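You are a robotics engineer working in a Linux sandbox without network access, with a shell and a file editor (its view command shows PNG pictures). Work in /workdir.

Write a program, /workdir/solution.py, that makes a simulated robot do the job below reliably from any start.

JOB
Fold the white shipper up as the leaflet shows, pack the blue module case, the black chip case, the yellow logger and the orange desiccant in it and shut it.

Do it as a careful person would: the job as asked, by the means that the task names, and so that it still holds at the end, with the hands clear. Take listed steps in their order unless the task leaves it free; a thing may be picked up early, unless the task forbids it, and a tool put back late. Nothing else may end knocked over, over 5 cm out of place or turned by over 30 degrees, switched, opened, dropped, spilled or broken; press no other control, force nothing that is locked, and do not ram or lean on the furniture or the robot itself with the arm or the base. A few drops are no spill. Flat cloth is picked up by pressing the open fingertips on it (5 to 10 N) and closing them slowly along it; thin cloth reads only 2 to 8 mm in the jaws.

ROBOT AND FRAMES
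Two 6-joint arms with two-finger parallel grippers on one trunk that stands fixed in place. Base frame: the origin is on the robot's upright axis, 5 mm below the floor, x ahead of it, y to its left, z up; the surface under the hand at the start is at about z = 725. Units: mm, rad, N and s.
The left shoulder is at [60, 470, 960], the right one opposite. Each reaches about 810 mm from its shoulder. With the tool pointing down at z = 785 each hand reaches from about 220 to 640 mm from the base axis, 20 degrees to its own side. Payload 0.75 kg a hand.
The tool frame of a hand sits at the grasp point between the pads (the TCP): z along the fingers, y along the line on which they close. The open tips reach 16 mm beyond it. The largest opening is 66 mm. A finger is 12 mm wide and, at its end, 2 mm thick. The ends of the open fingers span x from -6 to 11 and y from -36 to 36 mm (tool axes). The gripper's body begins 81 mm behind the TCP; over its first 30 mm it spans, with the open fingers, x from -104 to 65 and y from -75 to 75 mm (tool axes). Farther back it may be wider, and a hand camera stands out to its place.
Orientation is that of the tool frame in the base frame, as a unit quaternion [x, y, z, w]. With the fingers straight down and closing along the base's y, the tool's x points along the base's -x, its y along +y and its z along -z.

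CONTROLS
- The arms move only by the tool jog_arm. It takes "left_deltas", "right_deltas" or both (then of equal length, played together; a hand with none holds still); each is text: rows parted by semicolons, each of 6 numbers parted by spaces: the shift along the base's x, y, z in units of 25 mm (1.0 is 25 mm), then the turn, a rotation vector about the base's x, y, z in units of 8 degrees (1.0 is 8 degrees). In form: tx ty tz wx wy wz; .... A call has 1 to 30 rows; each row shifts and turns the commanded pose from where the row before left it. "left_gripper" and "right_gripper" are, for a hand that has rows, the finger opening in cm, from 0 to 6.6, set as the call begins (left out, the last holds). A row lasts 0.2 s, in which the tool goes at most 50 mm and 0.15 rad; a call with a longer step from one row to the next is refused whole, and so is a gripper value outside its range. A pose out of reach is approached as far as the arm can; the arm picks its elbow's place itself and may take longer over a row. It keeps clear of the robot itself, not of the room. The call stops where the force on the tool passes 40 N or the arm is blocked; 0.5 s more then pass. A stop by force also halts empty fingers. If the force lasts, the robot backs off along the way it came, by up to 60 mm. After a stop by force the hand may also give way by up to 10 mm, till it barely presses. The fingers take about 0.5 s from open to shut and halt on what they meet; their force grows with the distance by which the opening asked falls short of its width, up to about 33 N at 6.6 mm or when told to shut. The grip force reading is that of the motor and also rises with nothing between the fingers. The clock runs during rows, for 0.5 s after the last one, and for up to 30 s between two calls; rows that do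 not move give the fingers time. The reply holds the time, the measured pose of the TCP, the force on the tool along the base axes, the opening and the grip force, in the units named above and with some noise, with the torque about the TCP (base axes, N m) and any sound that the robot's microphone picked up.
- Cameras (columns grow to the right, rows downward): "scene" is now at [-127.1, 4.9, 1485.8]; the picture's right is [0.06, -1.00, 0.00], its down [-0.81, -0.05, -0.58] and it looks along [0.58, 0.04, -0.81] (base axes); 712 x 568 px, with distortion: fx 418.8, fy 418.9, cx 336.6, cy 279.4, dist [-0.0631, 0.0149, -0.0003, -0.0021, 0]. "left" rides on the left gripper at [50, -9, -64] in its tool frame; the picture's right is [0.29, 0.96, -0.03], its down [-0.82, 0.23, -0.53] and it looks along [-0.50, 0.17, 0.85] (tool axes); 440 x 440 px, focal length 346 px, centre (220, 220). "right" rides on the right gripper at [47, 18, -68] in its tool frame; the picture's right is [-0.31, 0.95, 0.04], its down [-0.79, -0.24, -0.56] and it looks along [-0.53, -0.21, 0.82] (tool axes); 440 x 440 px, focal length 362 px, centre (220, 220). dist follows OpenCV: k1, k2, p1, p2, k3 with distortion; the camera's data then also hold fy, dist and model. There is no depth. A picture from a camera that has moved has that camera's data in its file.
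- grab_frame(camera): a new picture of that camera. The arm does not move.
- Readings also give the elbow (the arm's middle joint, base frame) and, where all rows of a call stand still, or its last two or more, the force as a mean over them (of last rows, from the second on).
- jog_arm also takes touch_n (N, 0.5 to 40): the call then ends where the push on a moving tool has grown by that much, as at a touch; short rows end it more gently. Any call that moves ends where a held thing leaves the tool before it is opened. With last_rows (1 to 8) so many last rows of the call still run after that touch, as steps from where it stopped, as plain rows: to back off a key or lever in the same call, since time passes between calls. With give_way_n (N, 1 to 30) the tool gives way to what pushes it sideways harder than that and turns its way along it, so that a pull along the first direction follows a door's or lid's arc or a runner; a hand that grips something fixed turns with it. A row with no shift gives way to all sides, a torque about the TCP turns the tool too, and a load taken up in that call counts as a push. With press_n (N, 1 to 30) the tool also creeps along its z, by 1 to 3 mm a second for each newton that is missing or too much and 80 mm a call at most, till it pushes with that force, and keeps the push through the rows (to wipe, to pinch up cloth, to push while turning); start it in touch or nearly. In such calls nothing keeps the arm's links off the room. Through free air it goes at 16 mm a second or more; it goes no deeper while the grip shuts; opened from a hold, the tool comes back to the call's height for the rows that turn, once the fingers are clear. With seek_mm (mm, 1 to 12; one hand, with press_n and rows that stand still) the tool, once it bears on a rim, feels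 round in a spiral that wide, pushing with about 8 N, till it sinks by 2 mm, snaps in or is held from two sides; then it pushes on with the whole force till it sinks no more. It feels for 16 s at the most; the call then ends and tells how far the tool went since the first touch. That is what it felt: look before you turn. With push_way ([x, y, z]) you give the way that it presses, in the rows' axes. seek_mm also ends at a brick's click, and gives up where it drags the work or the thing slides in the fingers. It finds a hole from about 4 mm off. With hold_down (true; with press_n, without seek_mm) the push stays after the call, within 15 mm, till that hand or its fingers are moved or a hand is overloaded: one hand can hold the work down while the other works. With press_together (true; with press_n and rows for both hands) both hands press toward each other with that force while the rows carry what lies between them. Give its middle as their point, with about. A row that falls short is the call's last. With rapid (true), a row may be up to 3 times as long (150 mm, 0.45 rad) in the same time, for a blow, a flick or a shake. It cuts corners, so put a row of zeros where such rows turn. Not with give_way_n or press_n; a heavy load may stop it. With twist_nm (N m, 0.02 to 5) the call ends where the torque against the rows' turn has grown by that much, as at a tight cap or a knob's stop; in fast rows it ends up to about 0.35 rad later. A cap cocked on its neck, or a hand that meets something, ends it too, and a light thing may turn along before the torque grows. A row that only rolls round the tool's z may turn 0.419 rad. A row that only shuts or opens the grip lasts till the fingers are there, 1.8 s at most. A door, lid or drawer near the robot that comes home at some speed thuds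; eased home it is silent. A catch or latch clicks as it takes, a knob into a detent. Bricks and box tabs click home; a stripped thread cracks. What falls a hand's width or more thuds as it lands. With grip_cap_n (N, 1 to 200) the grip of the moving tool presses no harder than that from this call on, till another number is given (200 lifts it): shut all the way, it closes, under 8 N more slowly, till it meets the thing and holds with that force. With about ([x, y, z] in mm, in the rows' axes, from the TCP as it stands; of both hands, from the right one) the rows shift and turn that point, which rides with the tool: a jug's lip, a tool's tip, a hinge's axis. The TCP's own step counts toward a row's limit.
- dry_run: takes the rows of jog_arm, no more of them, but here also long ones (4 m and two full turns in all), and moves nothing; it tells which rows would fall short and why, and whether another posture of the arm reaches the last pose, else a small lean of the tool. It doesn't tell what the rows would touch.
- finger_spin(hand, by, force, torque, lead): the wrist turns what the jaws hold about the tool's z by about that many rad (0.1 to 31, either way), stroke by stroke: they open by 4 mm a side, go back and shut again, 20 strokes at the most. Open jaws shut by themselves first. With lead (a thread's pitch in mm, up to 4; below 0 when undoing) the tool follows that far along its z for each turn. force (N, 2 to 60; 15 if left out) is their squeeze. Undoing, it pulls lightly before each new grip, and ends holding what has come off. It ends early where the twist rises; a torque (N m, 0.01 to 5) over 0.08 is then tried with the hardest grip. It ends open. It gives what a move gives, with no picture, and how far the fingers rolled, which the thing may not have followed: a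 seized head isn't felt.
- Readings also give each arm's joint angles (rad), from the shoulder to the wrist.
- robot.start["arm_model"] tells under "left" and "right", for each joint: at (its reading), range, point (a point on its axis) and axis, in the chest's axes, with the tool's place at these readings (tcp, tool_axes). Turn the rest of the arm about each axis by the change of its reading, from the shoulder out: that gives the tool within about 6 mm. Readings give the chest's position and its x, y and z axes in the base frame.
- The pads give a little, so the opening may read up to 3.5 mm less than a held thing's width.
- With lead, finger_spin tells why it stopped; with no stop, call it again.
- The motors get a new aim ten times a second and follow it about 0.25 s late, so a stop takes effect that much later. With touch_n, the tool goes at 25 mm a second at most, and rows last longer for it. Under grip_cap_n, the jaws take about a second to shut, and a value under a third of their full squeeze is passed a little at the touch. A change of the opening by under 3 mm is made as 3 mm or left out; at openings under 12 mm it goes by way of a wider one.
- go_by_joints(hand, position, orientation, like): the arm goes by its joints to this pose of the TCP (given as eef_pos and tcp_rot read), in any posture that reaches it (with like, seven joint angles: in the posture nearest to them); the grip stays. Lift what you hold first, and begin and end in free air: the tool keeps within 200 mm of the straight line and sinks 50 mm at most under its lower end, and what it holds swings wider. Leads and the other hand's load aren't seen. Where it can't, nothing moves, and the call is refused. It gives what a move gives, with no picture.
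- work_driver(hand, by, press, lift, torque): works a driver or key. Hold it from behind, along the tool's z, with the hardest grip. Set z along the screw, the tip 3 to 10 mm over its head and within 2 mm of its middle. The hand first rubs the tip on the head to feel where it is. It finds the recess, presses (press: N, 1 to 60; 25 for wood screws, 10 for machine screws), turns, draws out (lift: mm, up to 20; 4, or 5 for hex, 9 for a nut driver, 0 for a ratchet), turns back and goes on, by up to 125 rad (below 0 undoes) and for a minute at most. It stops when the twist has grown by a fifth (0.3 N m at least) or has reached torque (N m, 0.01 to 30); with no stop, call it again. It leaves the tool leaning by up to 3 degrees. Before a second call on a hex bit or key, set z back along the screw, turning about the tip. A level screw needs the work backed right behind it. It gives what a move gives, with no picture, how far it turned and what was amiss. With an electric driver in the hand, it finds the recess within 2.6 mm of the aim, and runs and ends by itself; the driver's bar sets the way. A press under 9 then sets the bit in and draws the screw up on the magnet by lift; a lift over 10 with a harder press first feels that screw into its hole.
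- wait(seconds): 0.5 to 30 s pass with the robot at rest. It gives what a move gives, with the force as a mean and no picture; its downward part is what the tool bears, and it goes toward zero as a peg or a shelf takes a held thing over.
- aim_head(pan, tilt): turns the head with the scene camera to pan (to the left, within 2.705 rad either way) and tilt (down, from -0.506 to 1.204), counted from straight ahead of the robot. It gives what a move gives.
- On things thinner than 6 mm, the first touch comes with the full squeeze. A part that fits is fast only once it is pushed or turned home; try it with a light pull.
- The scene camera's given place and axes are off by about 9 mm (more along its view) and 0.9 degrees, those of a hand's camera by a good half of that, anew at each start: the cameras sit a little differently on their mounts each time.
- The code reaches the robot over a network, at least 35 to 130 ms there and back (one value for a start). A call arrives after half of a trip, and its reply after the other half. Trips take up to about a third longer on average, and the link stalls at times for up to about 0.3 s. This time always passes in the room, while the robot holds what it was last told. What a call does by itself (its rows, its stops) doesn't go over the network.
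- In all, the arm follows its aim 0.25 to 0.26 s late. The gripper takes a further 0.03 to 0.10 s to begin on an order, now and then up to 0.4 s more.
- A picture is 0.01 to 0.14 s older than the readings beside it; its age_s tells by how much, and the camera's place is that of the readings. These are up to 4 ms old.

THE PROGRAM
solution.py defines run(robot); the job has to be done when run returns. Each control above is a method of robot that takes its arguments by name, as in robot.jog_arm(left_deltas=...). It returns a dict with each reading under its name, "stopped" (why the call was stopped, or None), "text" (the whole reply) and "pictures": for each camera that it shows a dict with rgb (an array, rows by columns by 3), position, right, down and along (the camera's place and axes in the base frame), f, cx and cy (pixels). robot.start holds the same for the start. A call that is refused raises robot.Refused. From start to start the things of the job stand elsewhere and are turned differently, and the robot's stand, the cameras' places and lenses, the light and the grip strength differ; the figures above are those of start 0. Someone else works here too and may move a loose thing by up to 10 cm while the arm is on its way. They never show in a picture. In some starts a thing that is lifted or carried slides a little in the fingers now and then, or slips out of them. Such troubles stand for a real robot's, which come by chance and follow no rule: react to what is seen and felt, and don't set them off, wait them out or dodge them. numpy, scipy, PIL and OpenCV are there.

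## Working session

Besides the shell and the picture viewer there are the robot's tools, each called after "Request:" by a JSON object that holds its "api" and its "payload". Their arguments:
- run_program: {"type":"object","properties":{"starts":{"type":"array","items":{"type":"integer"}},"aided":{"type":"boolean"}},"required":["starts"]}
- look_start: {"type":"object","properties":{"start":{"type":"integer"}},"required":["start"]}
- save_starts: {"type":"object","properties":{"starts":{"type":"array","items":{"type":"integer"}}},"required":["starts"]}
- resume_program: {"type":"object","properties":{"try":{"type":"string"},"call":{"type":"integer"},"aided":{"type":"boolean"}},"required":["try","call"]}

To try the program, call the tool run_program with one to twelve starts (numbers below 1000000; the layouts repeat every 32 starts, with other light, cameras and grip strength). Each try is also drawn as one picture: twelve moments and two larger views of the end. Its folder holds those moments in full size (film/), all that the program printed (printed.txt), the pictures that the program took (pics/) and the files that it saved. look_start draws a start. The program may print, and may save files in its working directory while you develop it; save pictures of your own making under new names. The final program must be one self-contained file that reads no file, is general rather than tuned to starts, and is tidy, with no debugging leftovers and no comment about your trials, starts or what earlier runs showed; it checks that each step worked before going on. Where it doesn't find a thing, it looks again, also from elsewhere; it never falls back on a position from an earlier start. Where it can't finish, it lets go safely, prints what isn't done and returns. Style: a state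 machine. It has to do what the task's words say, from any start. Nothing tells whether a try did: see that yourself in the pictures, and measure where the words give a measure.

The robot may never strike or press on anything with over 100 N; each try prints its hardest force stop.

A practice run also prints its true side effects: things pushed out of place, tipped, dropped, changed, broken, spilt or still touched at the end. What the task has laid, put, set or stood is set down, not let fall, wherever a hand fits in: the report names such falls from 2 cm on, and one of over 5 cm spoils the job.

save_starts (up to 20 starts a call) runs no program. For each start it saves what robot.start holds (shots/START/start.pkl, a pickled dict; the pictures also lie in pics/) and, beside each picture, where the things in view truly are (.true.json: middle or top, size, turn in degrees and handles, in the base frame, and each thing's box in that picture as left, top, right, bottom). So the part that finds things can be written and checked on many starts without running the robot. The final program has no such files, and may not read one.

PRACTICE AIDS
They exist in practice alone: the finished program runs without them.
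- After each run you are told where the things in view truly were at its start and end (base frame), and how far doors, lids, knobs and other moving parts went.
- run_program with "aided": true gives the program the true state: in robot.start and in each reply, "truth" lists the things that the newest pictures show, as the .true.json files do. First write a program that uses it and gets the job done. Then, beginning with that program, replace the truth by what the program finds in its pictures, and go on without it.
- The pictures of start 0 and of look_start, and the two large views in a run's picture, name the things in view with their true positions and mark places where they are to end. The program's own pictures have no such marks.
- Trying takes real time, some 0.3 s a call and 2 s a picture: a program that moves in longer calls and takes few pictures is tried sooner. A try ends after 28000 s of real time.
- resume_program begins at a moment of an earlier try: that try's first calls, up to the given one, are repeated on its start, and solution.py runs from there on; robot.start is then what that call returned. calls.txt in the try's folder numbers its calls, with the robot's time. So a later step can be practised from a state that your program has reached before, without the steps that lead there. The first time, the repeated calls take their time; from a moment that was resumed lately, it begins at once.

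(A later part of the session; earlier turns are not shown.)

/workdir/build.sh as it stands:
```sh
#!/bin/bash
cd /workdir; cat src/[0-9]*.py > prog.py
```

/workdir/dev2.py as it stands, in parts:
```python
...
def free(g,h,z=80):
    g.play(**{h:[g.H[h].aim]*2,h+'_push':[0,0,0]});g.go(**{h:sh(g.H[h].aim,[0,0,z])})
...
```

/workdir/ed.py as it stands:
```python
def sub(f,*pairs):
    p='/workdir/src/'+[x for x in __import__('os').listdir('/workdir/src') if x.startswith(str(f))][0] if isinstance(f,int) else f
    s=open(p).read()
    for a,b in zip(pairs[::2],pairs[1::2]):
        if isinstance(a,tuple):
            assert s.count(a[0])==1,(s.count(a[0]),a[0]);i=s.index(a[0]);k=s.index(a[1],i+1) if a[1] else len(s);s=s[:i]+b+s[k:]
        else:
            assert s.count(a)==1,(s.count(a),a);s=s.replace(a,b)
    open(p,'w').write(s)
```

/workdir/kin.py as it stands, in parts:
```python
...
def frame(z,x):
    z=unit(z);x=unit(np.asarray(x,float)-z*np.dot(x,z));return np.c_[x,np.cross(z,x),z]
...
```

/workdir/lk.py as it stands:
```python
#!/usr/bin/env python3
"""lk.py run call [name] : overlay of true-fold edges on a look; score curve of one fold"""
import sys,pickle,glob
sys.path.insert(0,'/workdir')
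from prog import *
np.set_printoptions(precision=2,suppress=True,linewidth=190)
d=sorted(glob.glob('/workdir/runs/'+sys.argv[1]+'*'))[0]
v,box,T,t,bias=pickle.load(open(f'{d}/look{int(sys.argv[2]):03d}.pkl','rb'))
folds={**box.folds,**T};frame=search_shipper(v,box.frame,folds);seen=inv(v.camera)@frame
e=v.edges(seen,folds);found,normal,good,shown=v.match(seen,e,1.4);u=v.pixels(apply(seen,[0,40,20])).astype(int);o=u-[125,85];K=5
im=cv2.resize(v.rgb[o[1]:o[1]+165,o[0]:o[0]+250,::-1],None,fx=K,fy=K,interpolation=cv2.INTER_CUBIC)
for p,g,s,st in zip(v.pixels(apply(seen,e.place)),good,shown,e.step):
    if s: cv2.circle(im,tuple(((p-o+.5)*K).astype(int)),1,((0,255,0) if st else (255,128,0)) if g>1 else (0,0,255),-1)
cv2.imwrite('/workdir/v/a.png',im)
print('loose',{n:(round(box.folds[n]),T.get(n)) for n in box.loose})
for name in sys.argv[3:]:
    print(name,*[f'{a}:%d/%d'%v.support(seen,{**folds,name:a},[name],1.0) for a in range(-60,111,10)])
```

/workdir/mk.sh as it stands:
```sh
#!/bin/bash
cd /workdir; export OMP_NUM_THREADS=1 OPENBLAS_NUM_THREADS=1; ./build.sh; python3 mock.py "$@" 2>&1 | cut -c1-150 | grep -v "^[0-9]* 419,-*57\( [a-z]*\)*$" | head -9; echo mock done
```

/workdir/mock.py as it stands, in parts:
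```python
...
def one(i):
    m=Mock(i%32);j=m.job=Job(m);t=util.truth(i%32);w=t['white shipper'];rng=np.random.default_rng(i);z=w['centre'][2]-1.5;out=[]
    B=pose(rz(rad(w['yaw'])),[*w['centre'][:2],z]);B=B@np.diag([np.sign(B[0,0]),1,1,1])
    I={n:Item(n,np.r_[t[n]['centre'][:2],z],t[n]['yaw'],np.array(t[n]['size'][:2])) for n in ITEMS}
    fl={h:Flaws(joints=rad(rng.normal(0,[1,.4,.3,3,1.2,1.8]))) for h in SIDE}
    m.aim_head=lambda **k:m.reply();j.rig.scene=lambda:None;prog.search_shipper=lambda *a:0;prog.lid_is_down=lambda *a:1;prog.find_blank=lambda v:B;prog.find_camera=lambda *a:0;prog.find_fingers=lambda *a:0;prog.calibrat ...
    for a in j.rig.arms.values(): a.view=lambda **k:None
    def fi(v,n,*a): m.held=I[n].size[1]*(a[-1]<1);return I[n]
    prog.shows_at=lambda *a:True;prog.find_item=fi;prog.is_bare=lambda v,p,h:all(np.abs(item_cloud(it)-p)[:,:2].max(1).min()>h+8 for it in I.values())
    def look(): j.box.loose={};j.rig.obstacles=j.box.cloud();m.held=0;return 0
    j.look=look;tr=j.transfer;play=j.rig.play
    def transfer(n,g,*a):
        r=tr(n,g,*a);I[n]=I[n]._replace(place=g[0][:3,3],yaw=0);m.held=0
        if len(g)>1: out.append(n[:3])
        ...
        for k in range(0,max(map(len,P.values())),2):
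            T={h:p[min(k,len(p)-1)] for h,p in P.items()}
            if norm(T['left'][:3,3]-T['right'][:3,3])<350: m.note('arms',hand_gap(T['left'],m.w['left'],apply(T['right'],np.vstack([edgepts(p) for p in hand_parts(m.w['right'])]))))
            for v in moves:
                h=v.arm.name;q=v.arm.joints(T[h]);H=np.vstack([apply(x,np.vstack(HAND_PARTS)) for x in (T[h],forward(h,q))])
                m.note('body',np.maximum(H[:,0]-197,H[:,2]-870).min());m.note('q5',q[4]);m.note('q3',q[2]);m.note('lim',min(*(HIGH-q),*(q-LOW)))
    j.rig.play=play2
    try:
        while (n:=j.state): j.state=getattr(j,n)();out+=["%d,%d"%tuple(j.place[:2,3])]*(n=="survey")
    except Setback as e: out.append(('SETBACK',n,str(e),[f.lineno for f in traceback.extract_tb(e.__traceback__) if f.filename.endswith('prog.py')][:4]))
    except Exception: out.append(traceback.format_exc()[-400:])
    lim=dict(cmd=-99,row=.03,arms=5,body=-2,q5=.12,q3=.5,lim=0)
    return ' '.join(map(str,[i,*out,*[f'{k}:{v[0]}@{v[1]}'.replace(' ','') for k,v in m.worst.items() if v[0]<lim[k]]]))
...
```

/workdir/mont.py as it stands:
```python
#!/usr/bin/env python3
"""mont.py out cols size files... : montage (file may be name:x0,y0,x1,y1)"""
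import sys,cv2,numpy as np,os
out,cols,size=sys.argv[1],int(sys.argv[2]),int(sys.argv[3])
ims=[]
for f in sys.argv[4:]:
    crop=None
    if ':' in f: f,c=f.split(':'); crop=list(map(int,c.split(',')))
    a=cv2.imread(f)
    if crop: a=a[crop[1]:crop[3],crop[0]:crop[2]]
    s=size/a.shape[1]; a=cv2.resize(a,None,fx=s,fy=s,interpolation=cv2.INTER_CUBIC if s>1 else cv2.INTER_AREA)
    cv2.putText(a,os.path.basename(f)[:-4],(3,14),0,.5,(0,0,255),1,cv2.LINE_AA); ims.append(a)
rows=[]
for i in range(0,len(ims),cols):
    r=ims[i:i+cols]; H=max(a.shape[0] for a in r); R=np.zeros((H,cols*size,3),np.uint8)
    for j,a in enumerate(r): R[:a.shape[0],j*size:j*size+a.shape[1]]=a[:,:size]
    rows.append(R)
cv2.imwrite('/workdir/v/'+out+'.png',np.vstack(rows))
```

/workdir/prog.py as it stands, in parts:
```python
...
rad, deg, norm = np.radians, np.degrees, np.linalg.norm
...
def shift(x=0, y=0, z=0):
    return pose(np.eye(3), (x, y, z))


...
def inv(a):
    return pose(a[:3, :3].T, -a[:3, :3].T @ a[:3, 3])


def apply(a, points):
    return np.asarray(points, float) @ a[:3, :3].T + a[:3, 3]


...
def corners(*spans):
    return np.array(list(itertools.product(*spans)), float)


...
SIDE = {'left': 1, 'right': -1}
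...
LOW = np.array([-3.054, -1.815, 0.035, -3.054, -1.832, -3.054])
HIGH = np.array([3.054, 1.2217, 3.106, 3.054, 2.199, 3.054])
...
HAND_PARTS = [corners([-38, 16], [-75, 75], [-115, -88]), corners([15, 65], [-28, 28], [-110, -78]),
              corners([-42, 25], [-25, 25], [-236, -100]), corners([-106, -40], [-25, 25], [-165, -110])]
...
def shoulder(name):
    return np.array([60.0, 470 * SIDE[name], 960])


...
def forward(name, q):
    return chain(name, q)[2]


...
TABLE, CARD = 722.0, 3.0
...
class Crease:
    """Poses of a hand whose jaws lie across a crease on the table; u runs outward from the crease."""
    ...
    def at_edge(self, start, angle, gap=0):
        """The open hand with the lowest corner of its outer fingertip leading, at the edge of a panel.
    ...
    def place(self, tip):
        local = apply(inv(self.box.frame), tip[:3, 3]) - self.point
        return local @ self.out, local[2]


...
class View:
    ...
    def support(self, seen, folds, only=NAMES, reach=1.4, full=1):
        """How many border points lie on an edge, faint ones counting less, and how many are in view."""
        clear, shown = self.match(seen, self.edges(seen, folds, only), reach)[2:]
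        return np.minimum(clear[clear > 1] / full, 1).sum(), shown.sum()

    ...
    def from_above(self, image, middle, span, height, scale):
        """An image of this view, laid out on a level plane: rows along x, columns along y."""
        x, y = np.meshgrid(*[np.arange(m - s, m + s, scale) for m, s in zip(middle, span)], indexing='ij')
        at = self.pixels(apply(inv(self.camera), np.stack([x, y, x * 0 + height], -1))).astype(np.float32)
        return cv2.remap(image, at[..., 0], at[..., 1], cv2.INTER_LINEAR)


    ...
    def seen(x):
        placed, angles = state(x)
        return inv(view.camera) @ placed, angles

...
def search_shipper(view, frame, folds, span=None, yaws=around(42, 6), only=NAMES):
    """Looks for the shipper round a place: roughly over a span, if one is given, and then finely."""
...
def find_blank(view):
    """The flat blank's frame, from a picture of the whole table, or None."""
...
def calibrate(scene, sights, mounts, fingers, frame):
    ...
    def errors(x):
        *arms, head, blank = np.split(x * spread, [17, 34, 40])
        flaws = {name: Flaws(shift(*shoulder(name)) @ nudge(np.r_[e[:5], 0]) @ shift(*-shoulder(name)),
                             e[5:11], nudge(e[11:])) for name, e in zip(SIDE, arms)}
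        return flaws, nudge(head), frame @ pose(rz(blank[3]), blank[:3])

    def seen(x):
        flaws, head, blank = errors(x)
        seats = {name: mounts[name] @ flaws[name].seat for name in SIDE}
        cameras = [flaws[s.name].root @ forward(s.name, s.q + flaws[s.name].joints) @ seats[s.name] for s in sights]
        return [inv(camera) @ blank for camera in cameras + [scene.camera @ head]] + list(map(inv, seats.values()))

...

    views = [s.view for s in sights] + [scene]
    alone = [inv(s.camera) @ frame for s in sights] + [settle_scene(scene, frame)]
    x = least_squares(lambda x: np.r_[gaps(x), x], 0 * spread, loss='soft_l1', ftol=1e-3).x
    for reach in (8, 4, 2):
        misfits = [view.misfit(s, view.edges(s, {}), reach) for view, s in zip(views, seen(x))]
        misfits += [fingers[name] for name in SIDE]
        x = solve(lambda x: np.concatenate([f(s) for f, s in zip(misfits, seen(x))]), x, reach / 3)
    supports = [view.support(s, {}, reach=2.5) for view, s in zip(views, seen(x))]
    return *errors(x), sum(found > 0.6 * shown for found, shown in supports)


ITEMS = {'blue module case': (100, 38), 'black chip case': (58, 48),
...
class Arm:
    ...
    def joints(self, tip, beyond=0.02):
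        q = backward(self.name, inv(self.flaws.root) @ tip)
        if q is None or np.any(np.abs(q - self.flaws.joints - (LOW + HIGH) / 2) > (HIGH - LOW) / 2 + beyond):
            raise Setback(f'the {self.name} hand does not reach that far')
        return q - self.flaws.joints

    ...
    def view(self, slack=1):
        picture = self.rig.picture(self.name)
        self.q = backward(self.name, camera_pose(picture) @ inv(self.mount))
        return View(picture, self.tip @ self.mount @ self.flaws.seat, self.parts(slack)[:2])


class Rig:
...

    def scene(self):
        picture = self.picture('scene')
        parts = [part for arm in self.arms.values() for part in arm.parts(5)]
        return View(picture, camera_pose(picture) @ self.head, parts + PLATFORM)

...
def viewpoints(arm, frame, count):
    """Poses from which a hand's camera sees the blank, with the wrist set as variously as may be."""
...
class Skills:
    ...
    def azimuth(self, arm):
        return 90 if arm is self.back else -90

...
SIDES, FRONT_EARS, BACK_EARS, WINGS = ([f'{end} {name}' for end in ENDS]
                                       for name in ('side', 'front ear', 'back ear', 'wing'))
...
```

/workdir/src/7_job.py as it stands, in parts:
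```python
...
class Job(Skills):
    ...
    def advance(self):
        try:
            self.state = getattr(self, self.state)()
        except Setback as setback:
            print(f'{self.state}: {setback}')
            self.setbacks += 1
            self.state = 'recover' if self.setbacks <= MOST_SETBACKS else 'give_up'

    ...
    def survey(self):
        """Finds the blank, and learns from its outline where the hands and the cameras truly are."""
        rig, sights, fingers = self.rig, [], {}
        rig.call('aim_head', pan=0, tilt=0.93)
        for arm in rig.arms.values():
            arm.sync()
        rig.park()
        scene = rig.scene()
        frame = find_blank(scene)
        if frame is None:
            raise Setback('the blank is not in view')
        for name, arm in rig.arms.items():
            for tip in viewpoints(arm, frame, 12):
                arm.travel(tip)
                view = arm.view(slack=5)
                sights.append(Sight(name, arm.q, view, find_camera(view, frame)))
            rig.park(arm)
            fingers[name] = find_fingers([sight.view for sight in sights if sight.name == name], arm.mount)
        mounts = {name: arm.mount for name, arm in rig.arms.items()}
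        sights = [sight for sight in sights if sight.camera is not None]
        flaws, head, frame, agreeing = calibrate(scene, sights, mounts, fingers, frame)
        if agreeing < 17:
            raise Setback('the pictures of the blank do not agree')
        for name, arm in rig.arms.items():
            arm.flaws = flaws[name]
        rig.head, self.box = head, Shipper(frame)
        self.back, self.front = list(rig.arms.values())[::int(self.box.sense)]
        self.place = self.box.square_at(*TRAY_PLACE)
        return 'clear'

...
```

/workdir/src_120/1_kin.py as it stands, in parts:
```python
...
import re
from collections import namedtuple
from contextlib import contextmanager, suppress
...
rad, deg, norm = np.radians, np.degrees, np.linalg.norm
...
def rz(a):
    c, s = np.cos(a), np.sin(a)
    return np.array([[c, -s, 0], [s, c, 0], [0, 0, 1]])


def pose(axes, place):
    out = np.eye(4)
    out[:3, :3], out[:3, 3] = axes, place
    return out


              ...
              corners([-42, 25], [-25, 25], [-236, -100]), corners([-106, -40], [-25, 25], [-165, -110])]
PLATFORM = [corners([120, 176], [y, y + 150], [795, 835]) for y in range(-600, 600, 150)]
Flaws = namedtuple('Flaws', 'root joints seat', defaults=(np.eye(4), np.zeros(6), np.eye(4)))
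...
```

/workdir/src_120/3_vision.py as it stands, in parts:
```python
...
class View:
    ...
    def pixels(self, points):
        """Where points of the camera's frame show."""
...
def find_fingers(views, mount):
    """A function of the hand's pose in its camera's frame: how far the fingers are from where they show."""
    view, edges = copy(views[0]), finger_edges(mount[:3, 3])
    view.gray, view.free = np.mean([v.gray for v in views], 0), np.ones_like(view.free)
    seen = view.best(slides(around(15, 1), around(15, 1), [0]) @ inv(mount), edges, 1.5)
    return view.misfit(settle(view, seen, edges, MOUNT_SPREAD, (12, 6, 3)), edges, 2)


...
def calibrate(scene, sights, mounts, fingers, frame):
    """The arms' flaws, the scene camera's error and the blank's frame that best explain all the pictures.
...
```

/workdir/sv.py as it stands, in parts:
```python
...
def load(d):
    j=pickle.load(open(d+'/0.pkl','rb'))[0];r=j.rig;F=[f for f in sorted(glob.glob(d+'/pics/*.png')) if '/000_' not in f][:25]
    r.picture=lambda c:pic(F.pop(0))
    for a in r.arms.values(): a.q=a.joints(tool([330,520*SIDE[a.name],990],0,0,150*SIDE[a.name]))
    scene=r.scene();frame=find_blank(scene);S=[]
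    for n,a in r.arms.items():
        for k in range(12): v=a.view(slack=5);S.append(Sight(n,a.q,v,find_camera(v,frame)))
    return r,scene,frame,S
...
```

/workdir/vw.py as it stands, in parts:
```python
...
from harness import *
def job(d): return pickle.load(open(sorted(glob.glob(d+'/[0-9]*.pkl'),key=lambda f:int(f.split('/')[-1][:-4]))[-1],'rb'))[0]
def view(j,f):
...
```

View /workdir/v/a.png

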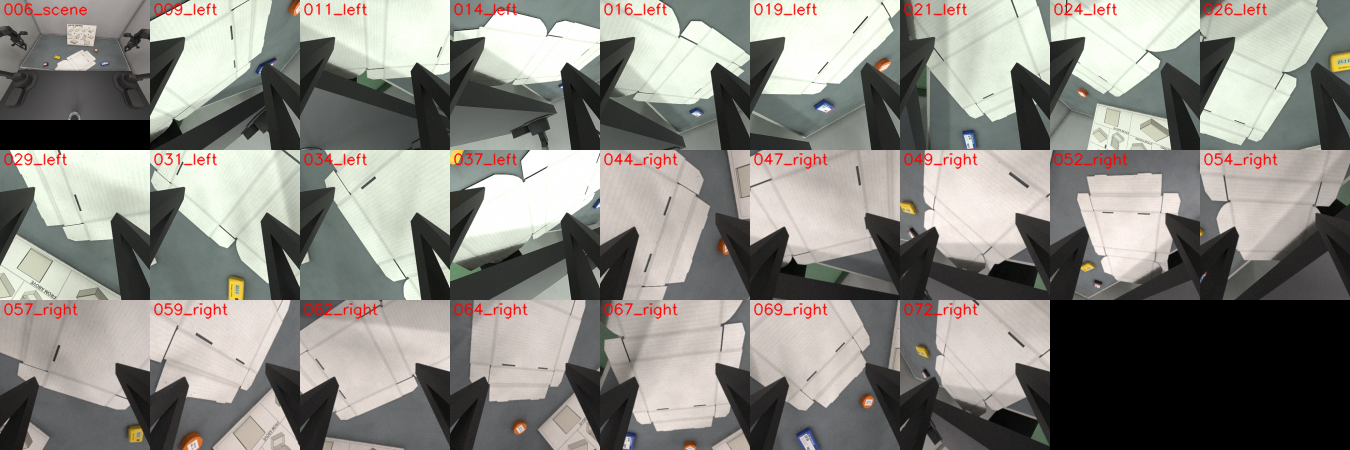

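```bash
cd /workdir; export OMP_NUM_THREADS=1 OPENBLAS_NUM_THREADS=1; python3 - <<'E'
from ed import sub
sub(3,"    Also gives the number of pictures that agree with them.","    Also gives how many pictures of each hand, at least, agree with them.",
("    supports = [view.support(s, {}, reach=2.5)","\n\nITEMS"),"""    agreeing = [sight.name for sight, s in zip(sights, seen(x)) if np.dot(sight.view.support(s, {}, reach=2.5), [1, -0.6]) > 0]
    return *errors(x), min(map(agreeing.count, SIDE))
""")
sub(5,"def viewpoints(arm, frame, count):","def viewpoints(arm, frame, count, seed):","default_rng(0)","default_rng(seed)",
"""        way = target - shoulder(arm.name)
""","""        target[0] = max(target[0], 350)
        way = target - shoulder(arm.name)
""")
sub(7,"viewpoints(arm, frame, 12)","viewpoints(arm, frame, 12 + 2 * self.setbacks, seed=self.setbacks)","agreeing < 17","agreeing < 7")
E
./build.sh; cat > t1.py <<'E'
import pickle,sys
from prog import *
np.set_printoptions(precision=1,suppress=True,linewidth=170)
j=pickle.load(open('runs/122_start103/77.pkl','rb'))[0];b=j.box
def mg(a,tip):
    try: q=a.joints(tip,np.inf)
    except Setback: return [-9]*4
    hand=np.vstack([apply(t,np.vstack(HAND_PARTS)) for t in (tip,forward(a.name,q))])
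    return [(q[2]-.45)/.35,(q[4]-.18)/.25,min(*(HIGH-q),*(q-LOW))/.12,np.maximum(hand[:,0]-197,hand[:,2]-870).min()/10]
print(b.frame[:3,3])
for a in (j.front,j.back):
  for n in SIDES:
    print(a.name,n,*[(al,lean,np.min([mg(a,t) for c in [Crease(b,n,al,lean,j.azimuth(a))] for t in [shift(z=z)@c.at_edge(0,0,7) for z in (0,60)]+[c.at_edge(0,x) for x in c.stages]],0).clip(-9,1)) for al in (20,-25) for lean in (48,38)])
E
python3 t1.py | sed 's/array//g'; R=runs/122_start105; ./mont.py a 4 330 $R/p093.png $R/p155.png $R/p211.png $R/p267.png
```

```text
[418.4 -57.1 715.5]
right far side (20, 48, ([1. , 1. , 0.7, 1. ])) (20, 38, ([1. , 0.8, 0.4, 1. ])) (-25, 48, ([1., 1., 1., 1.])) (-25, 38, ([1. , 0.8, 1. , 1. ]))
right near side (20, 48, ([1., 1., 1., 1.])) (20, 38, ([1., 1., 1., 1.])) (-25, 48, ([1., 1., 1., 1.])) (-25, 38, ([1., 1., 1., 1.]))
left far side (20, 48, ([ 0. ,  0.8, -1.5,  1. ])) (20, 38, ([-9., -9., -9., -9.])) (-25, 48, ([-9., -9., -9., -9.])) (-25, 38, ([-9., -9., -9., -9.]))
left near side (20, 48, ([ 1. ,  1. ,  1. , -0.3])) (20, 38, ([ 1. ,  0.9,  1. , -0.4])) (-25, 48, ([ 1. ,  1. ,  1. , -0.4])) (-25, 38, ([ 1. ,  1. ,  1. , -0.4]))
```

View /workdir/v/a.png

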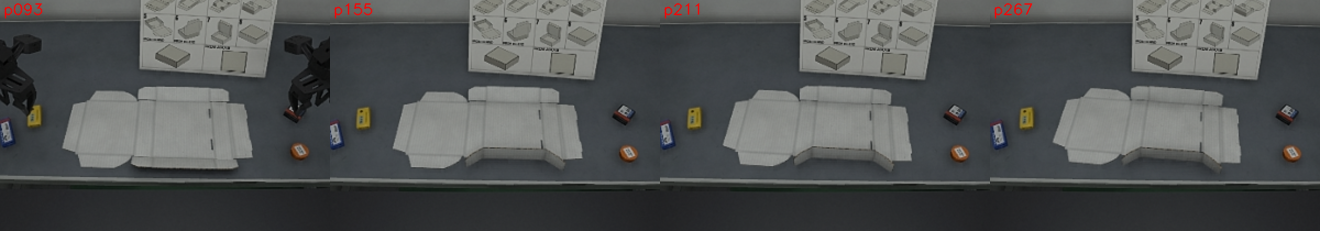

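```bash
cd /workdir; export OMP_NUM_THREADS=1 OPENBLAS_NUM_THREADS=1; cat > t2.py <<'E'
import pickle,glob
from prog import *
np.set_printoptions(precision=1,suppress=True,linewidth=170)
for f in sorted(glob.glob('runs/122_start105/look0*.pkl'))[:5]:
    v,b,T,t,bias=pickle.load(open(f,'rb'));fr=search_shipper(v,b.frame,b.folds)
    print(f[-7:-4],b.frame[:3,3],fr[:2,3],t['centre'],t['size'],bias,v.support(inv(v.camera)@fr,b.folds),v.support(inv(v.camera)@b.frame,b.folds),v.camera[:3,3],deg(v.camera[:3,2]))
E
python3 t2.py; ./lk.py 122_start105 $(ls runs/122_start105/look0*.pkl | sed -n 2p | grep -o "[0-9]*.pkl" | cut -c1-3) >/dev/null; python3 -c "
import cv2;a=cv2.imread('v/a.png');cv2.imwrite('v/a.png',cv2.convertScaleAbs(a[150:750],alpha=1.8))"
```

```text
061 [409.5 -47.4 718.8] [409.6 -47.4] [411.0, -48.0, 721.0] [203.0, 173.0, 3.0] [-1.5  0.6] (np.float64(225.0), np.int64(275)) (np.float64(224.0), np.int64(275)) [-100.1    2.  1500.9] [ 33.    0.2 -46.9]
063 [409.5 -47.4 718.8] [409.5 -47.4] [411.0, -48.0, 721.0] [203.0, 173.0, 3.0] [-1.5  0.6] (np.float64(225.0), np.int64(275)) (np.float64(225.0), np.int64(275)) [-100.1    2.  1500.9] [ 33.    0.2 -46.9]
066 [409.5 -47.4 718.8] [409.5 -47.3] [411.0, -48.0, 721.0] [203.0, 173.0, 3.0] [-1.5  0.6] (np.float64(188.0), np.int64(238)) (np.float64(189.0), np.int64(239)) [-100.1    2.  1500.9] [ 33.    0.2 -46.9]
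077 [419.  -57.  718.8] [425.8 -56.7] [421.0, -58.0, 721.0] [203.0, 173.0, 3.0] [-1.5  0.6] (np.float64(254.0), np.int64(275)) (np.float64(183.0), np.int64(275)) [-100.1    2.  1500.9] [ 33.    0.2 -46.9]
080 [425.8 -56.7 718.8] [426.2 -56.3] [421.0, -58.0, 721.0] [203.0, 173.0, 3.0] [-1.5  0.6] (np.float64(175.0), np.int64(184)) (np.float64(180.0), np.int64(184)) [-100.1    2.  1500.9] [ 33.    0.2 -46.9]
```

View /workdir/v/a.png

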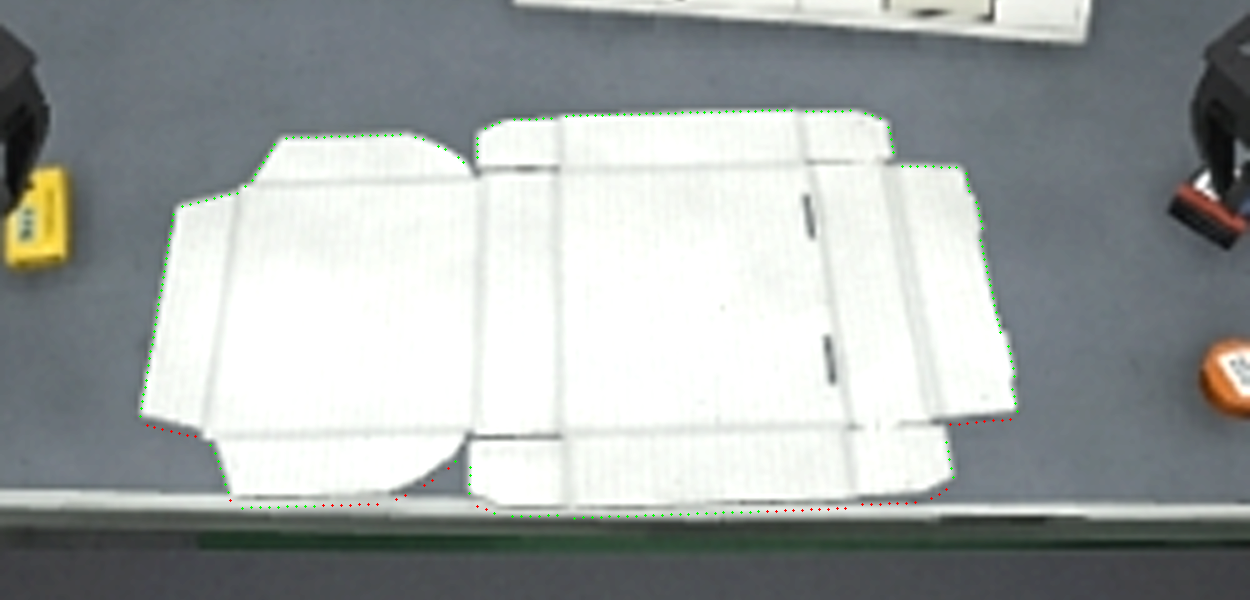

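```bash
cd /workdir; export OMP_NUM_THREADS=1 OPENBLAS_NUM_THREADS=1; cat > t2.py <<'E'
import pickle,glob
from prog import *
o=[];im=[]
for d in sorted(glob.glob('runs/11[1679]_*')+glob.glob('runs/122*')):
    F=sorted(glob.glob(d+'/look*.pkl'))
    if not F or int(F[0][-7:-4])>80: continue
    v,b,T,t,bias=pickle.load(open(F[0],'rb'))
    g=v.from_above(v.rgb,(250,0),(70,560),b.floor,2).copy();g[(272-180)//2,::4]=255,0,0;im.append(g[::-1])
im+=[im[0]*0]*(len(im)%2);n=len(im)//2;cv2.imwrite('v/a.png',np.hstack([np.vstack(im[:n]),np.vstack(im[n:])])[...,::-1][:840])
E
python3 t2.py
```

```text
(no output)
```

View /workdir/v/a.png

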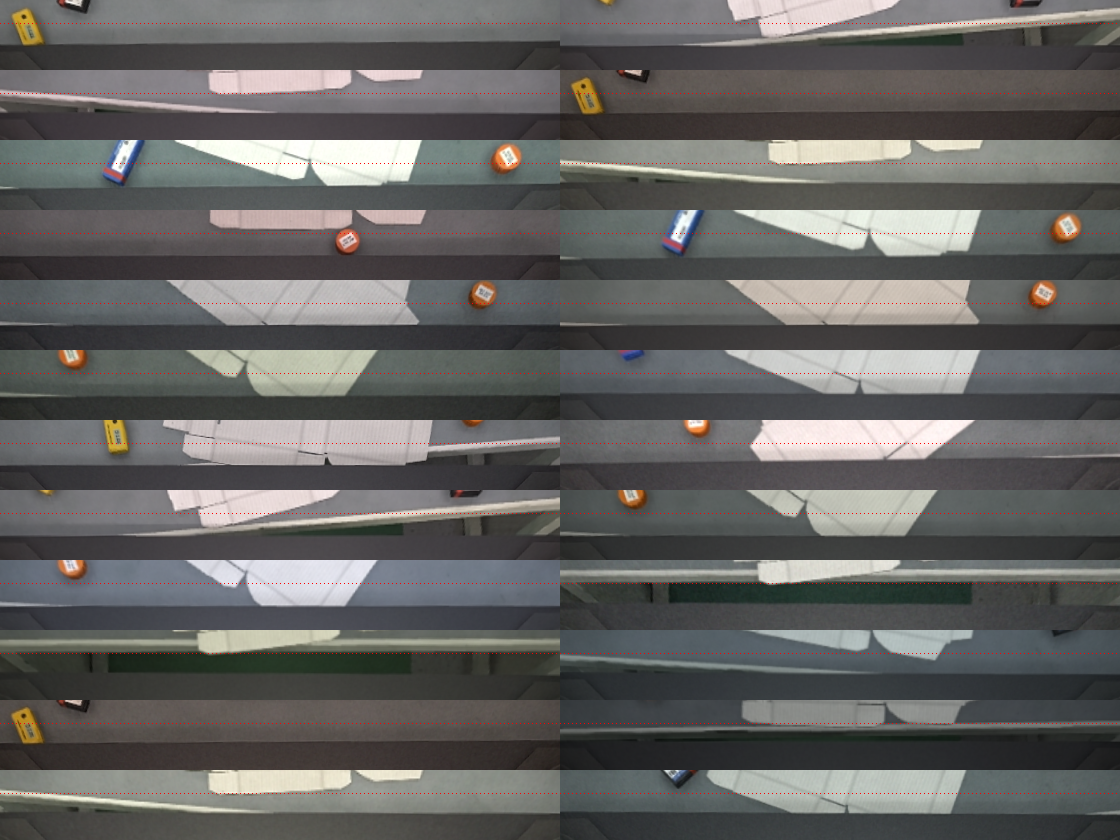

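```bash
cd /workdir; export OMP_NUM_THREADS=1 OPENBLAS_NUM_THREADS=1; sed -n '/^class View/,/def pixels/p' src/3_vision.py; cat > t3.py <<'E'
from sv import *
from multiprocessing import Pool
np.set_printoptions(precision=1,suppress=True,linewidth=170)
def go(d):
    L=[pickle.load(open(f,'rb')) for f in sorted(glob.glob(d+'/look*.pkl'))[:14]]
    L=[l for l in L if l[3] and abs(l[3]['centre'][0]-419)<9 and abs((l[3]['yaw']+90)%180-90)<3 and not l[1].loose and not any(l[1].folds.values())]
    if not L: return ''
    v,b,T,t,_=L[0];P=sorted(int(os.path.basename(f)[:-4]) for f in glob.glob(d+'/[0-9]*.pkl'));old=pickle.load(open(f'{d}/{P[-1]}.pkl','rb'))[0].rig.head;raw=v.camera@inv(old)
    r,scene,frame,S=load(d);o=[d[5:].replace('_start','/')]
    fi={n:find_fingers([s.view for s in S if s.name==n],a.mount) for n,a in r.arms.items()}
    for k in (0,1):
        if k:
            m=scene.free.astype(np.uint8)
            for y in range(-600,600,150): cv2.fillConvexPoly(m,cv2.convexHull(scene.pixels(apply(inv(scene.camera),corners([150,315],[y,y+150],[TABLE]))).astype(np.int32)),0)
            scene.free=m>0
        fl,head,fr,ok=calibrate(scene,[s for s in S if s.camera is not None],{n:a.mount for n,a in r.arms.items()},fi,frame)
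        v.camera=raw@head;f0=b.frame.copy();f0[2,3]=fr[2,3];f=search_shipper(v,f0,{})
        o+=[str(f[:2,3]-t['centre'][:2]).replace(' ',',').replace(',,',','),'%.2f'%np.divide(*v.support(inv(v.camera)@f,{},reach=.6))]
    return ' '.join(o+[str(ok)])
with Pool(2) as p: print(*filter(None,p.map(go,sorted(glob.glob('runs/11[179]_*')+glob.glob('runs/122*')))),sep='\n')
E
python3 t3.py 2>&1 | tail -24
```

```text
class View:
    """A picture, the pose of its camera and the part of it that the robot does not cover."""

    def __init__(self, picture, camera, parts=()):
        self.rgb, self.camera = np.asarray(picture['rgb']), camera
        self.focal = np.array([picture['f'], picture.get('fy') or picture['f']])
        self.centre = np.array([picture['cx'], picture['cy']]) - 0.5
        self.lens = np.array(picture.get('dist', np.zeros(5)), float)
        self.gray = cv2.GaussianBlur(self.rgb.min(2).astype(np.float32), (0, 0), 0.6) + 5
        free = np.zeros(self.gray.shape, np.uint8)
        free[4:-4, 4:-4] = 1
        for part in parts:
            points = apply(inv(camera), part)
            ahead = points[points[:, 2] > 10]
            if len(ahead) > 2:
                cv2.fillConvexPoly(free, cv2.convexHull(self.pixels(ahead).astype(np.int32)), 0)
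        self.free = free > 0

    def pixels(self, points):
111/10 [,1.6,-3.1] 1.00 [,1.6,-3.1] 1.00 11
111/17 [0.3,2.9] 1.00 [0.2,2.8] 1.00 11
111/18 [-2.5,-3.7] 1.00 [-2.4,-3.7] 1.00 11
111/22 [-3.9,-1.5] 0.99 [-4.1,-1.5] 0.99 11
111/29 [,2.6,-2.1] 1.00 [,2.7,-2.2] 1.00 7
111/4 [-0.4,1.5] 1.00 [-0.4,1.4] 1.00 10
117/32 [,2.,-0.1] 1.00 [,2.,-0.2] 1.00 11
117/33 [-0.5,-1.9] 1.00 [-0.3,-2.,] 1.00 11
117/42 [,2.2,-3.8] 1.00 [,2.2,-3.8] 1.00 12
117/49 [0.7,2.8] 1.00 [1.1,2.9] 1.00 10
117/50 [-1.8,-5.4] 1.00 [-1.8,-5.4] 1.00 9
117/61 [,3.5,-2.5] 1.00 [,3.6,-2.5] 1.00 7
119/91 [,6.2,-3.4] 1.00 [,6.3,-3.3] 1.00 9
122/100 [0.1,1.5] 1.00 [0.2,1.4] 1.00 11
122/102 [1.6,3.,] 0.99 [1.1,3.1] 0.99 10
122/103 [,0.4,-0.1] 1.00 [,0.3,-0.1] 1.00 12
122/105 [-1.4,0.6] 0.69 [0.5,0.6] 0.92 11
122/108 [1.6,2.4] 1.00 [1.7,2.3] 1.00 10
122/109 [-3.8,-1.4] 1.00 [-3.7,-1.4] 1.00 11
122/110 [1.6,3.6] 0.92 [1.6,3.4] 0.92 10
```

```bash
cd /workdir; export OMP_NUM_THREADS=1 OPENBLAS_NUM_THREADS=1; grep -n -A2 "^class Setback" src/*.py; grep -n "^import\|^from" src/1_kin.py | tr '\n' ' '; python3 - <<'E'
from ed import sub
sub(3,"    Also gives how many pictures of each hand, at least, agree with them.","    Also gives how many pictures of each camera agree with them.",
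("    agreeing = [sight.name","\n\nITEMS"),"""    supports = [view.support(s, {}, reach=2.5) for view, s in zip(views, seen(x))]
    names = [s.name for s in sights] + ['scene']
    return *errors(x), Counter(name for name, (found, shown) in zip(names, supports) if found > 0.6 * shown)
""")
sub(1,"from collections import namedtuple","from collections import Counter, namedtuple",
"PLATFORM = [","TABLE_RIM = [corners([150, 315], [y, y + 150], [722]) for y in range(-600, 600, 150)]\nPLATFORM = [")
sub(4,"def scene(self):","def scene(self, ignored=()):","parts + PLATFORM)","[*parts, *PLATFORM, *ignored])")
sub(7,"""        scene = rig.scene()
        frame = find_blank(scene)
""","""        frame = find_blank(rig.scene())
""","calibrate(scene, sights","calibrate(rig.scene(TABLE_RIM), sights","if agreeing < 7:","if min(agreeing['left'], agreeing['right']) < 6 or not agreeing['scene']:")
sub('mock.py',"j.rig.scene=lambda:None","j.rig.scene=lambda *a:None",
"    def look(): j.box.loose={};","""    last=[None]
    def look():
        if i>=32 and (j.box.loose or last[0] is not j.box.frame):
            e=rng.normal(0,[3,3,1]);j.box.frame=j.box.frame@pose(rz(rad(e[2])),[*e[:2],0])
        last[0]=j.box.frame;j.box.loose={};""",
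"z=w['centre'][2]-1.5;","z=w['centre'][2]-1.5 if i<32 else rng.uniform(712,732);",
"""        while (n:=j.state): j.state=getattr(j,n)();out+=["%d,%d"%tuple(j.place[:2,3])]*(n=="survey")""",
"""        prog.print=lambda t:out.append('['+t[:38]+(str([f.name for f in traceback.extract_tb(sys.exc_info()[2])][2:4]) if sys.exc_info()[2] else '')+']')
        while (n:=j.state): j.advance();out+=["%d,%d"%tuple(j.place[:2,3])]*(n=="survey")""")
E
grep -o "prog.calibrate=[^;]*" mock.py; sed -i 's/\(prog.calibrate=lambda \*a:(.*\),[0-9][0-9]*)/\1,dict(left=9,right=9,scene=1))/' mock.py; grep -o "prog.calibrate=[^;]*" mock.py; ./mk.sh 1 2; cat > ms.sh <<'E'
#!/bin/bash
cd /workdir; export OMP_NUM_THREADS=1 OPENBLAS_NUM_THREADS=1; ./build.sh; python3 mock.py $(seq 32 ${1:-231}) > ms.txt 2>&1; while read l; do echo "$l" | grep -o "\[[a-zN][^]]*\]\|[a-z0-9]*:[-0-9.]*@\|Error" | sed 's/:[-0-9.]*@//' | sort -u; done < ms.txt | sort | uniq -c | sort -rn | head -20
E
chmod +x ms.sh; time ./ms.sh
```

```text
src/1_kin.py:20:class Setback(Exception):
src/1_kin.py-21-    """A step did not go as planned."""
src/1_kin.py-22-
5:import itertools 6:import re 7:from collections import namedtuple 8:from contextlib import contextmanager, suppress 9:from copy import copy 11:import cv2 12:import numpy as np 13:from scipy.ndimage import map_coordinates, maximum_filter1d 14:from scipy.optimize import brentq, least_squares 15:from scipy.spatial.transform import Rotation prog.calibrate=lambda *a:(fl,np.eye(4),B,25)
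prog.calibrate=lambda *a:(fl,np.eye(4),B,25)
1 ace[:2,3])]*(n=="survey")
                        ~~~~~~~~~^^
  File "/workdir/prog.py", line 1501, in advance
    self.state = getattr(self, self.state)()
                 ~~~~~~~~~~~~~~~~~~~~~~~~~^^
  File "/workdir/prog.py", line 1552, in survey
    if min(agreeing['left'], agreeing['right']) < 6 or not agreeing['scene']:
           ~~~~~~~~^^^^^^^^
TypeError: 'int' object is not subscriptable
mock done
    200 Error
real	1m52.980s
user	3m34.342s
sys	0m3.848s
```

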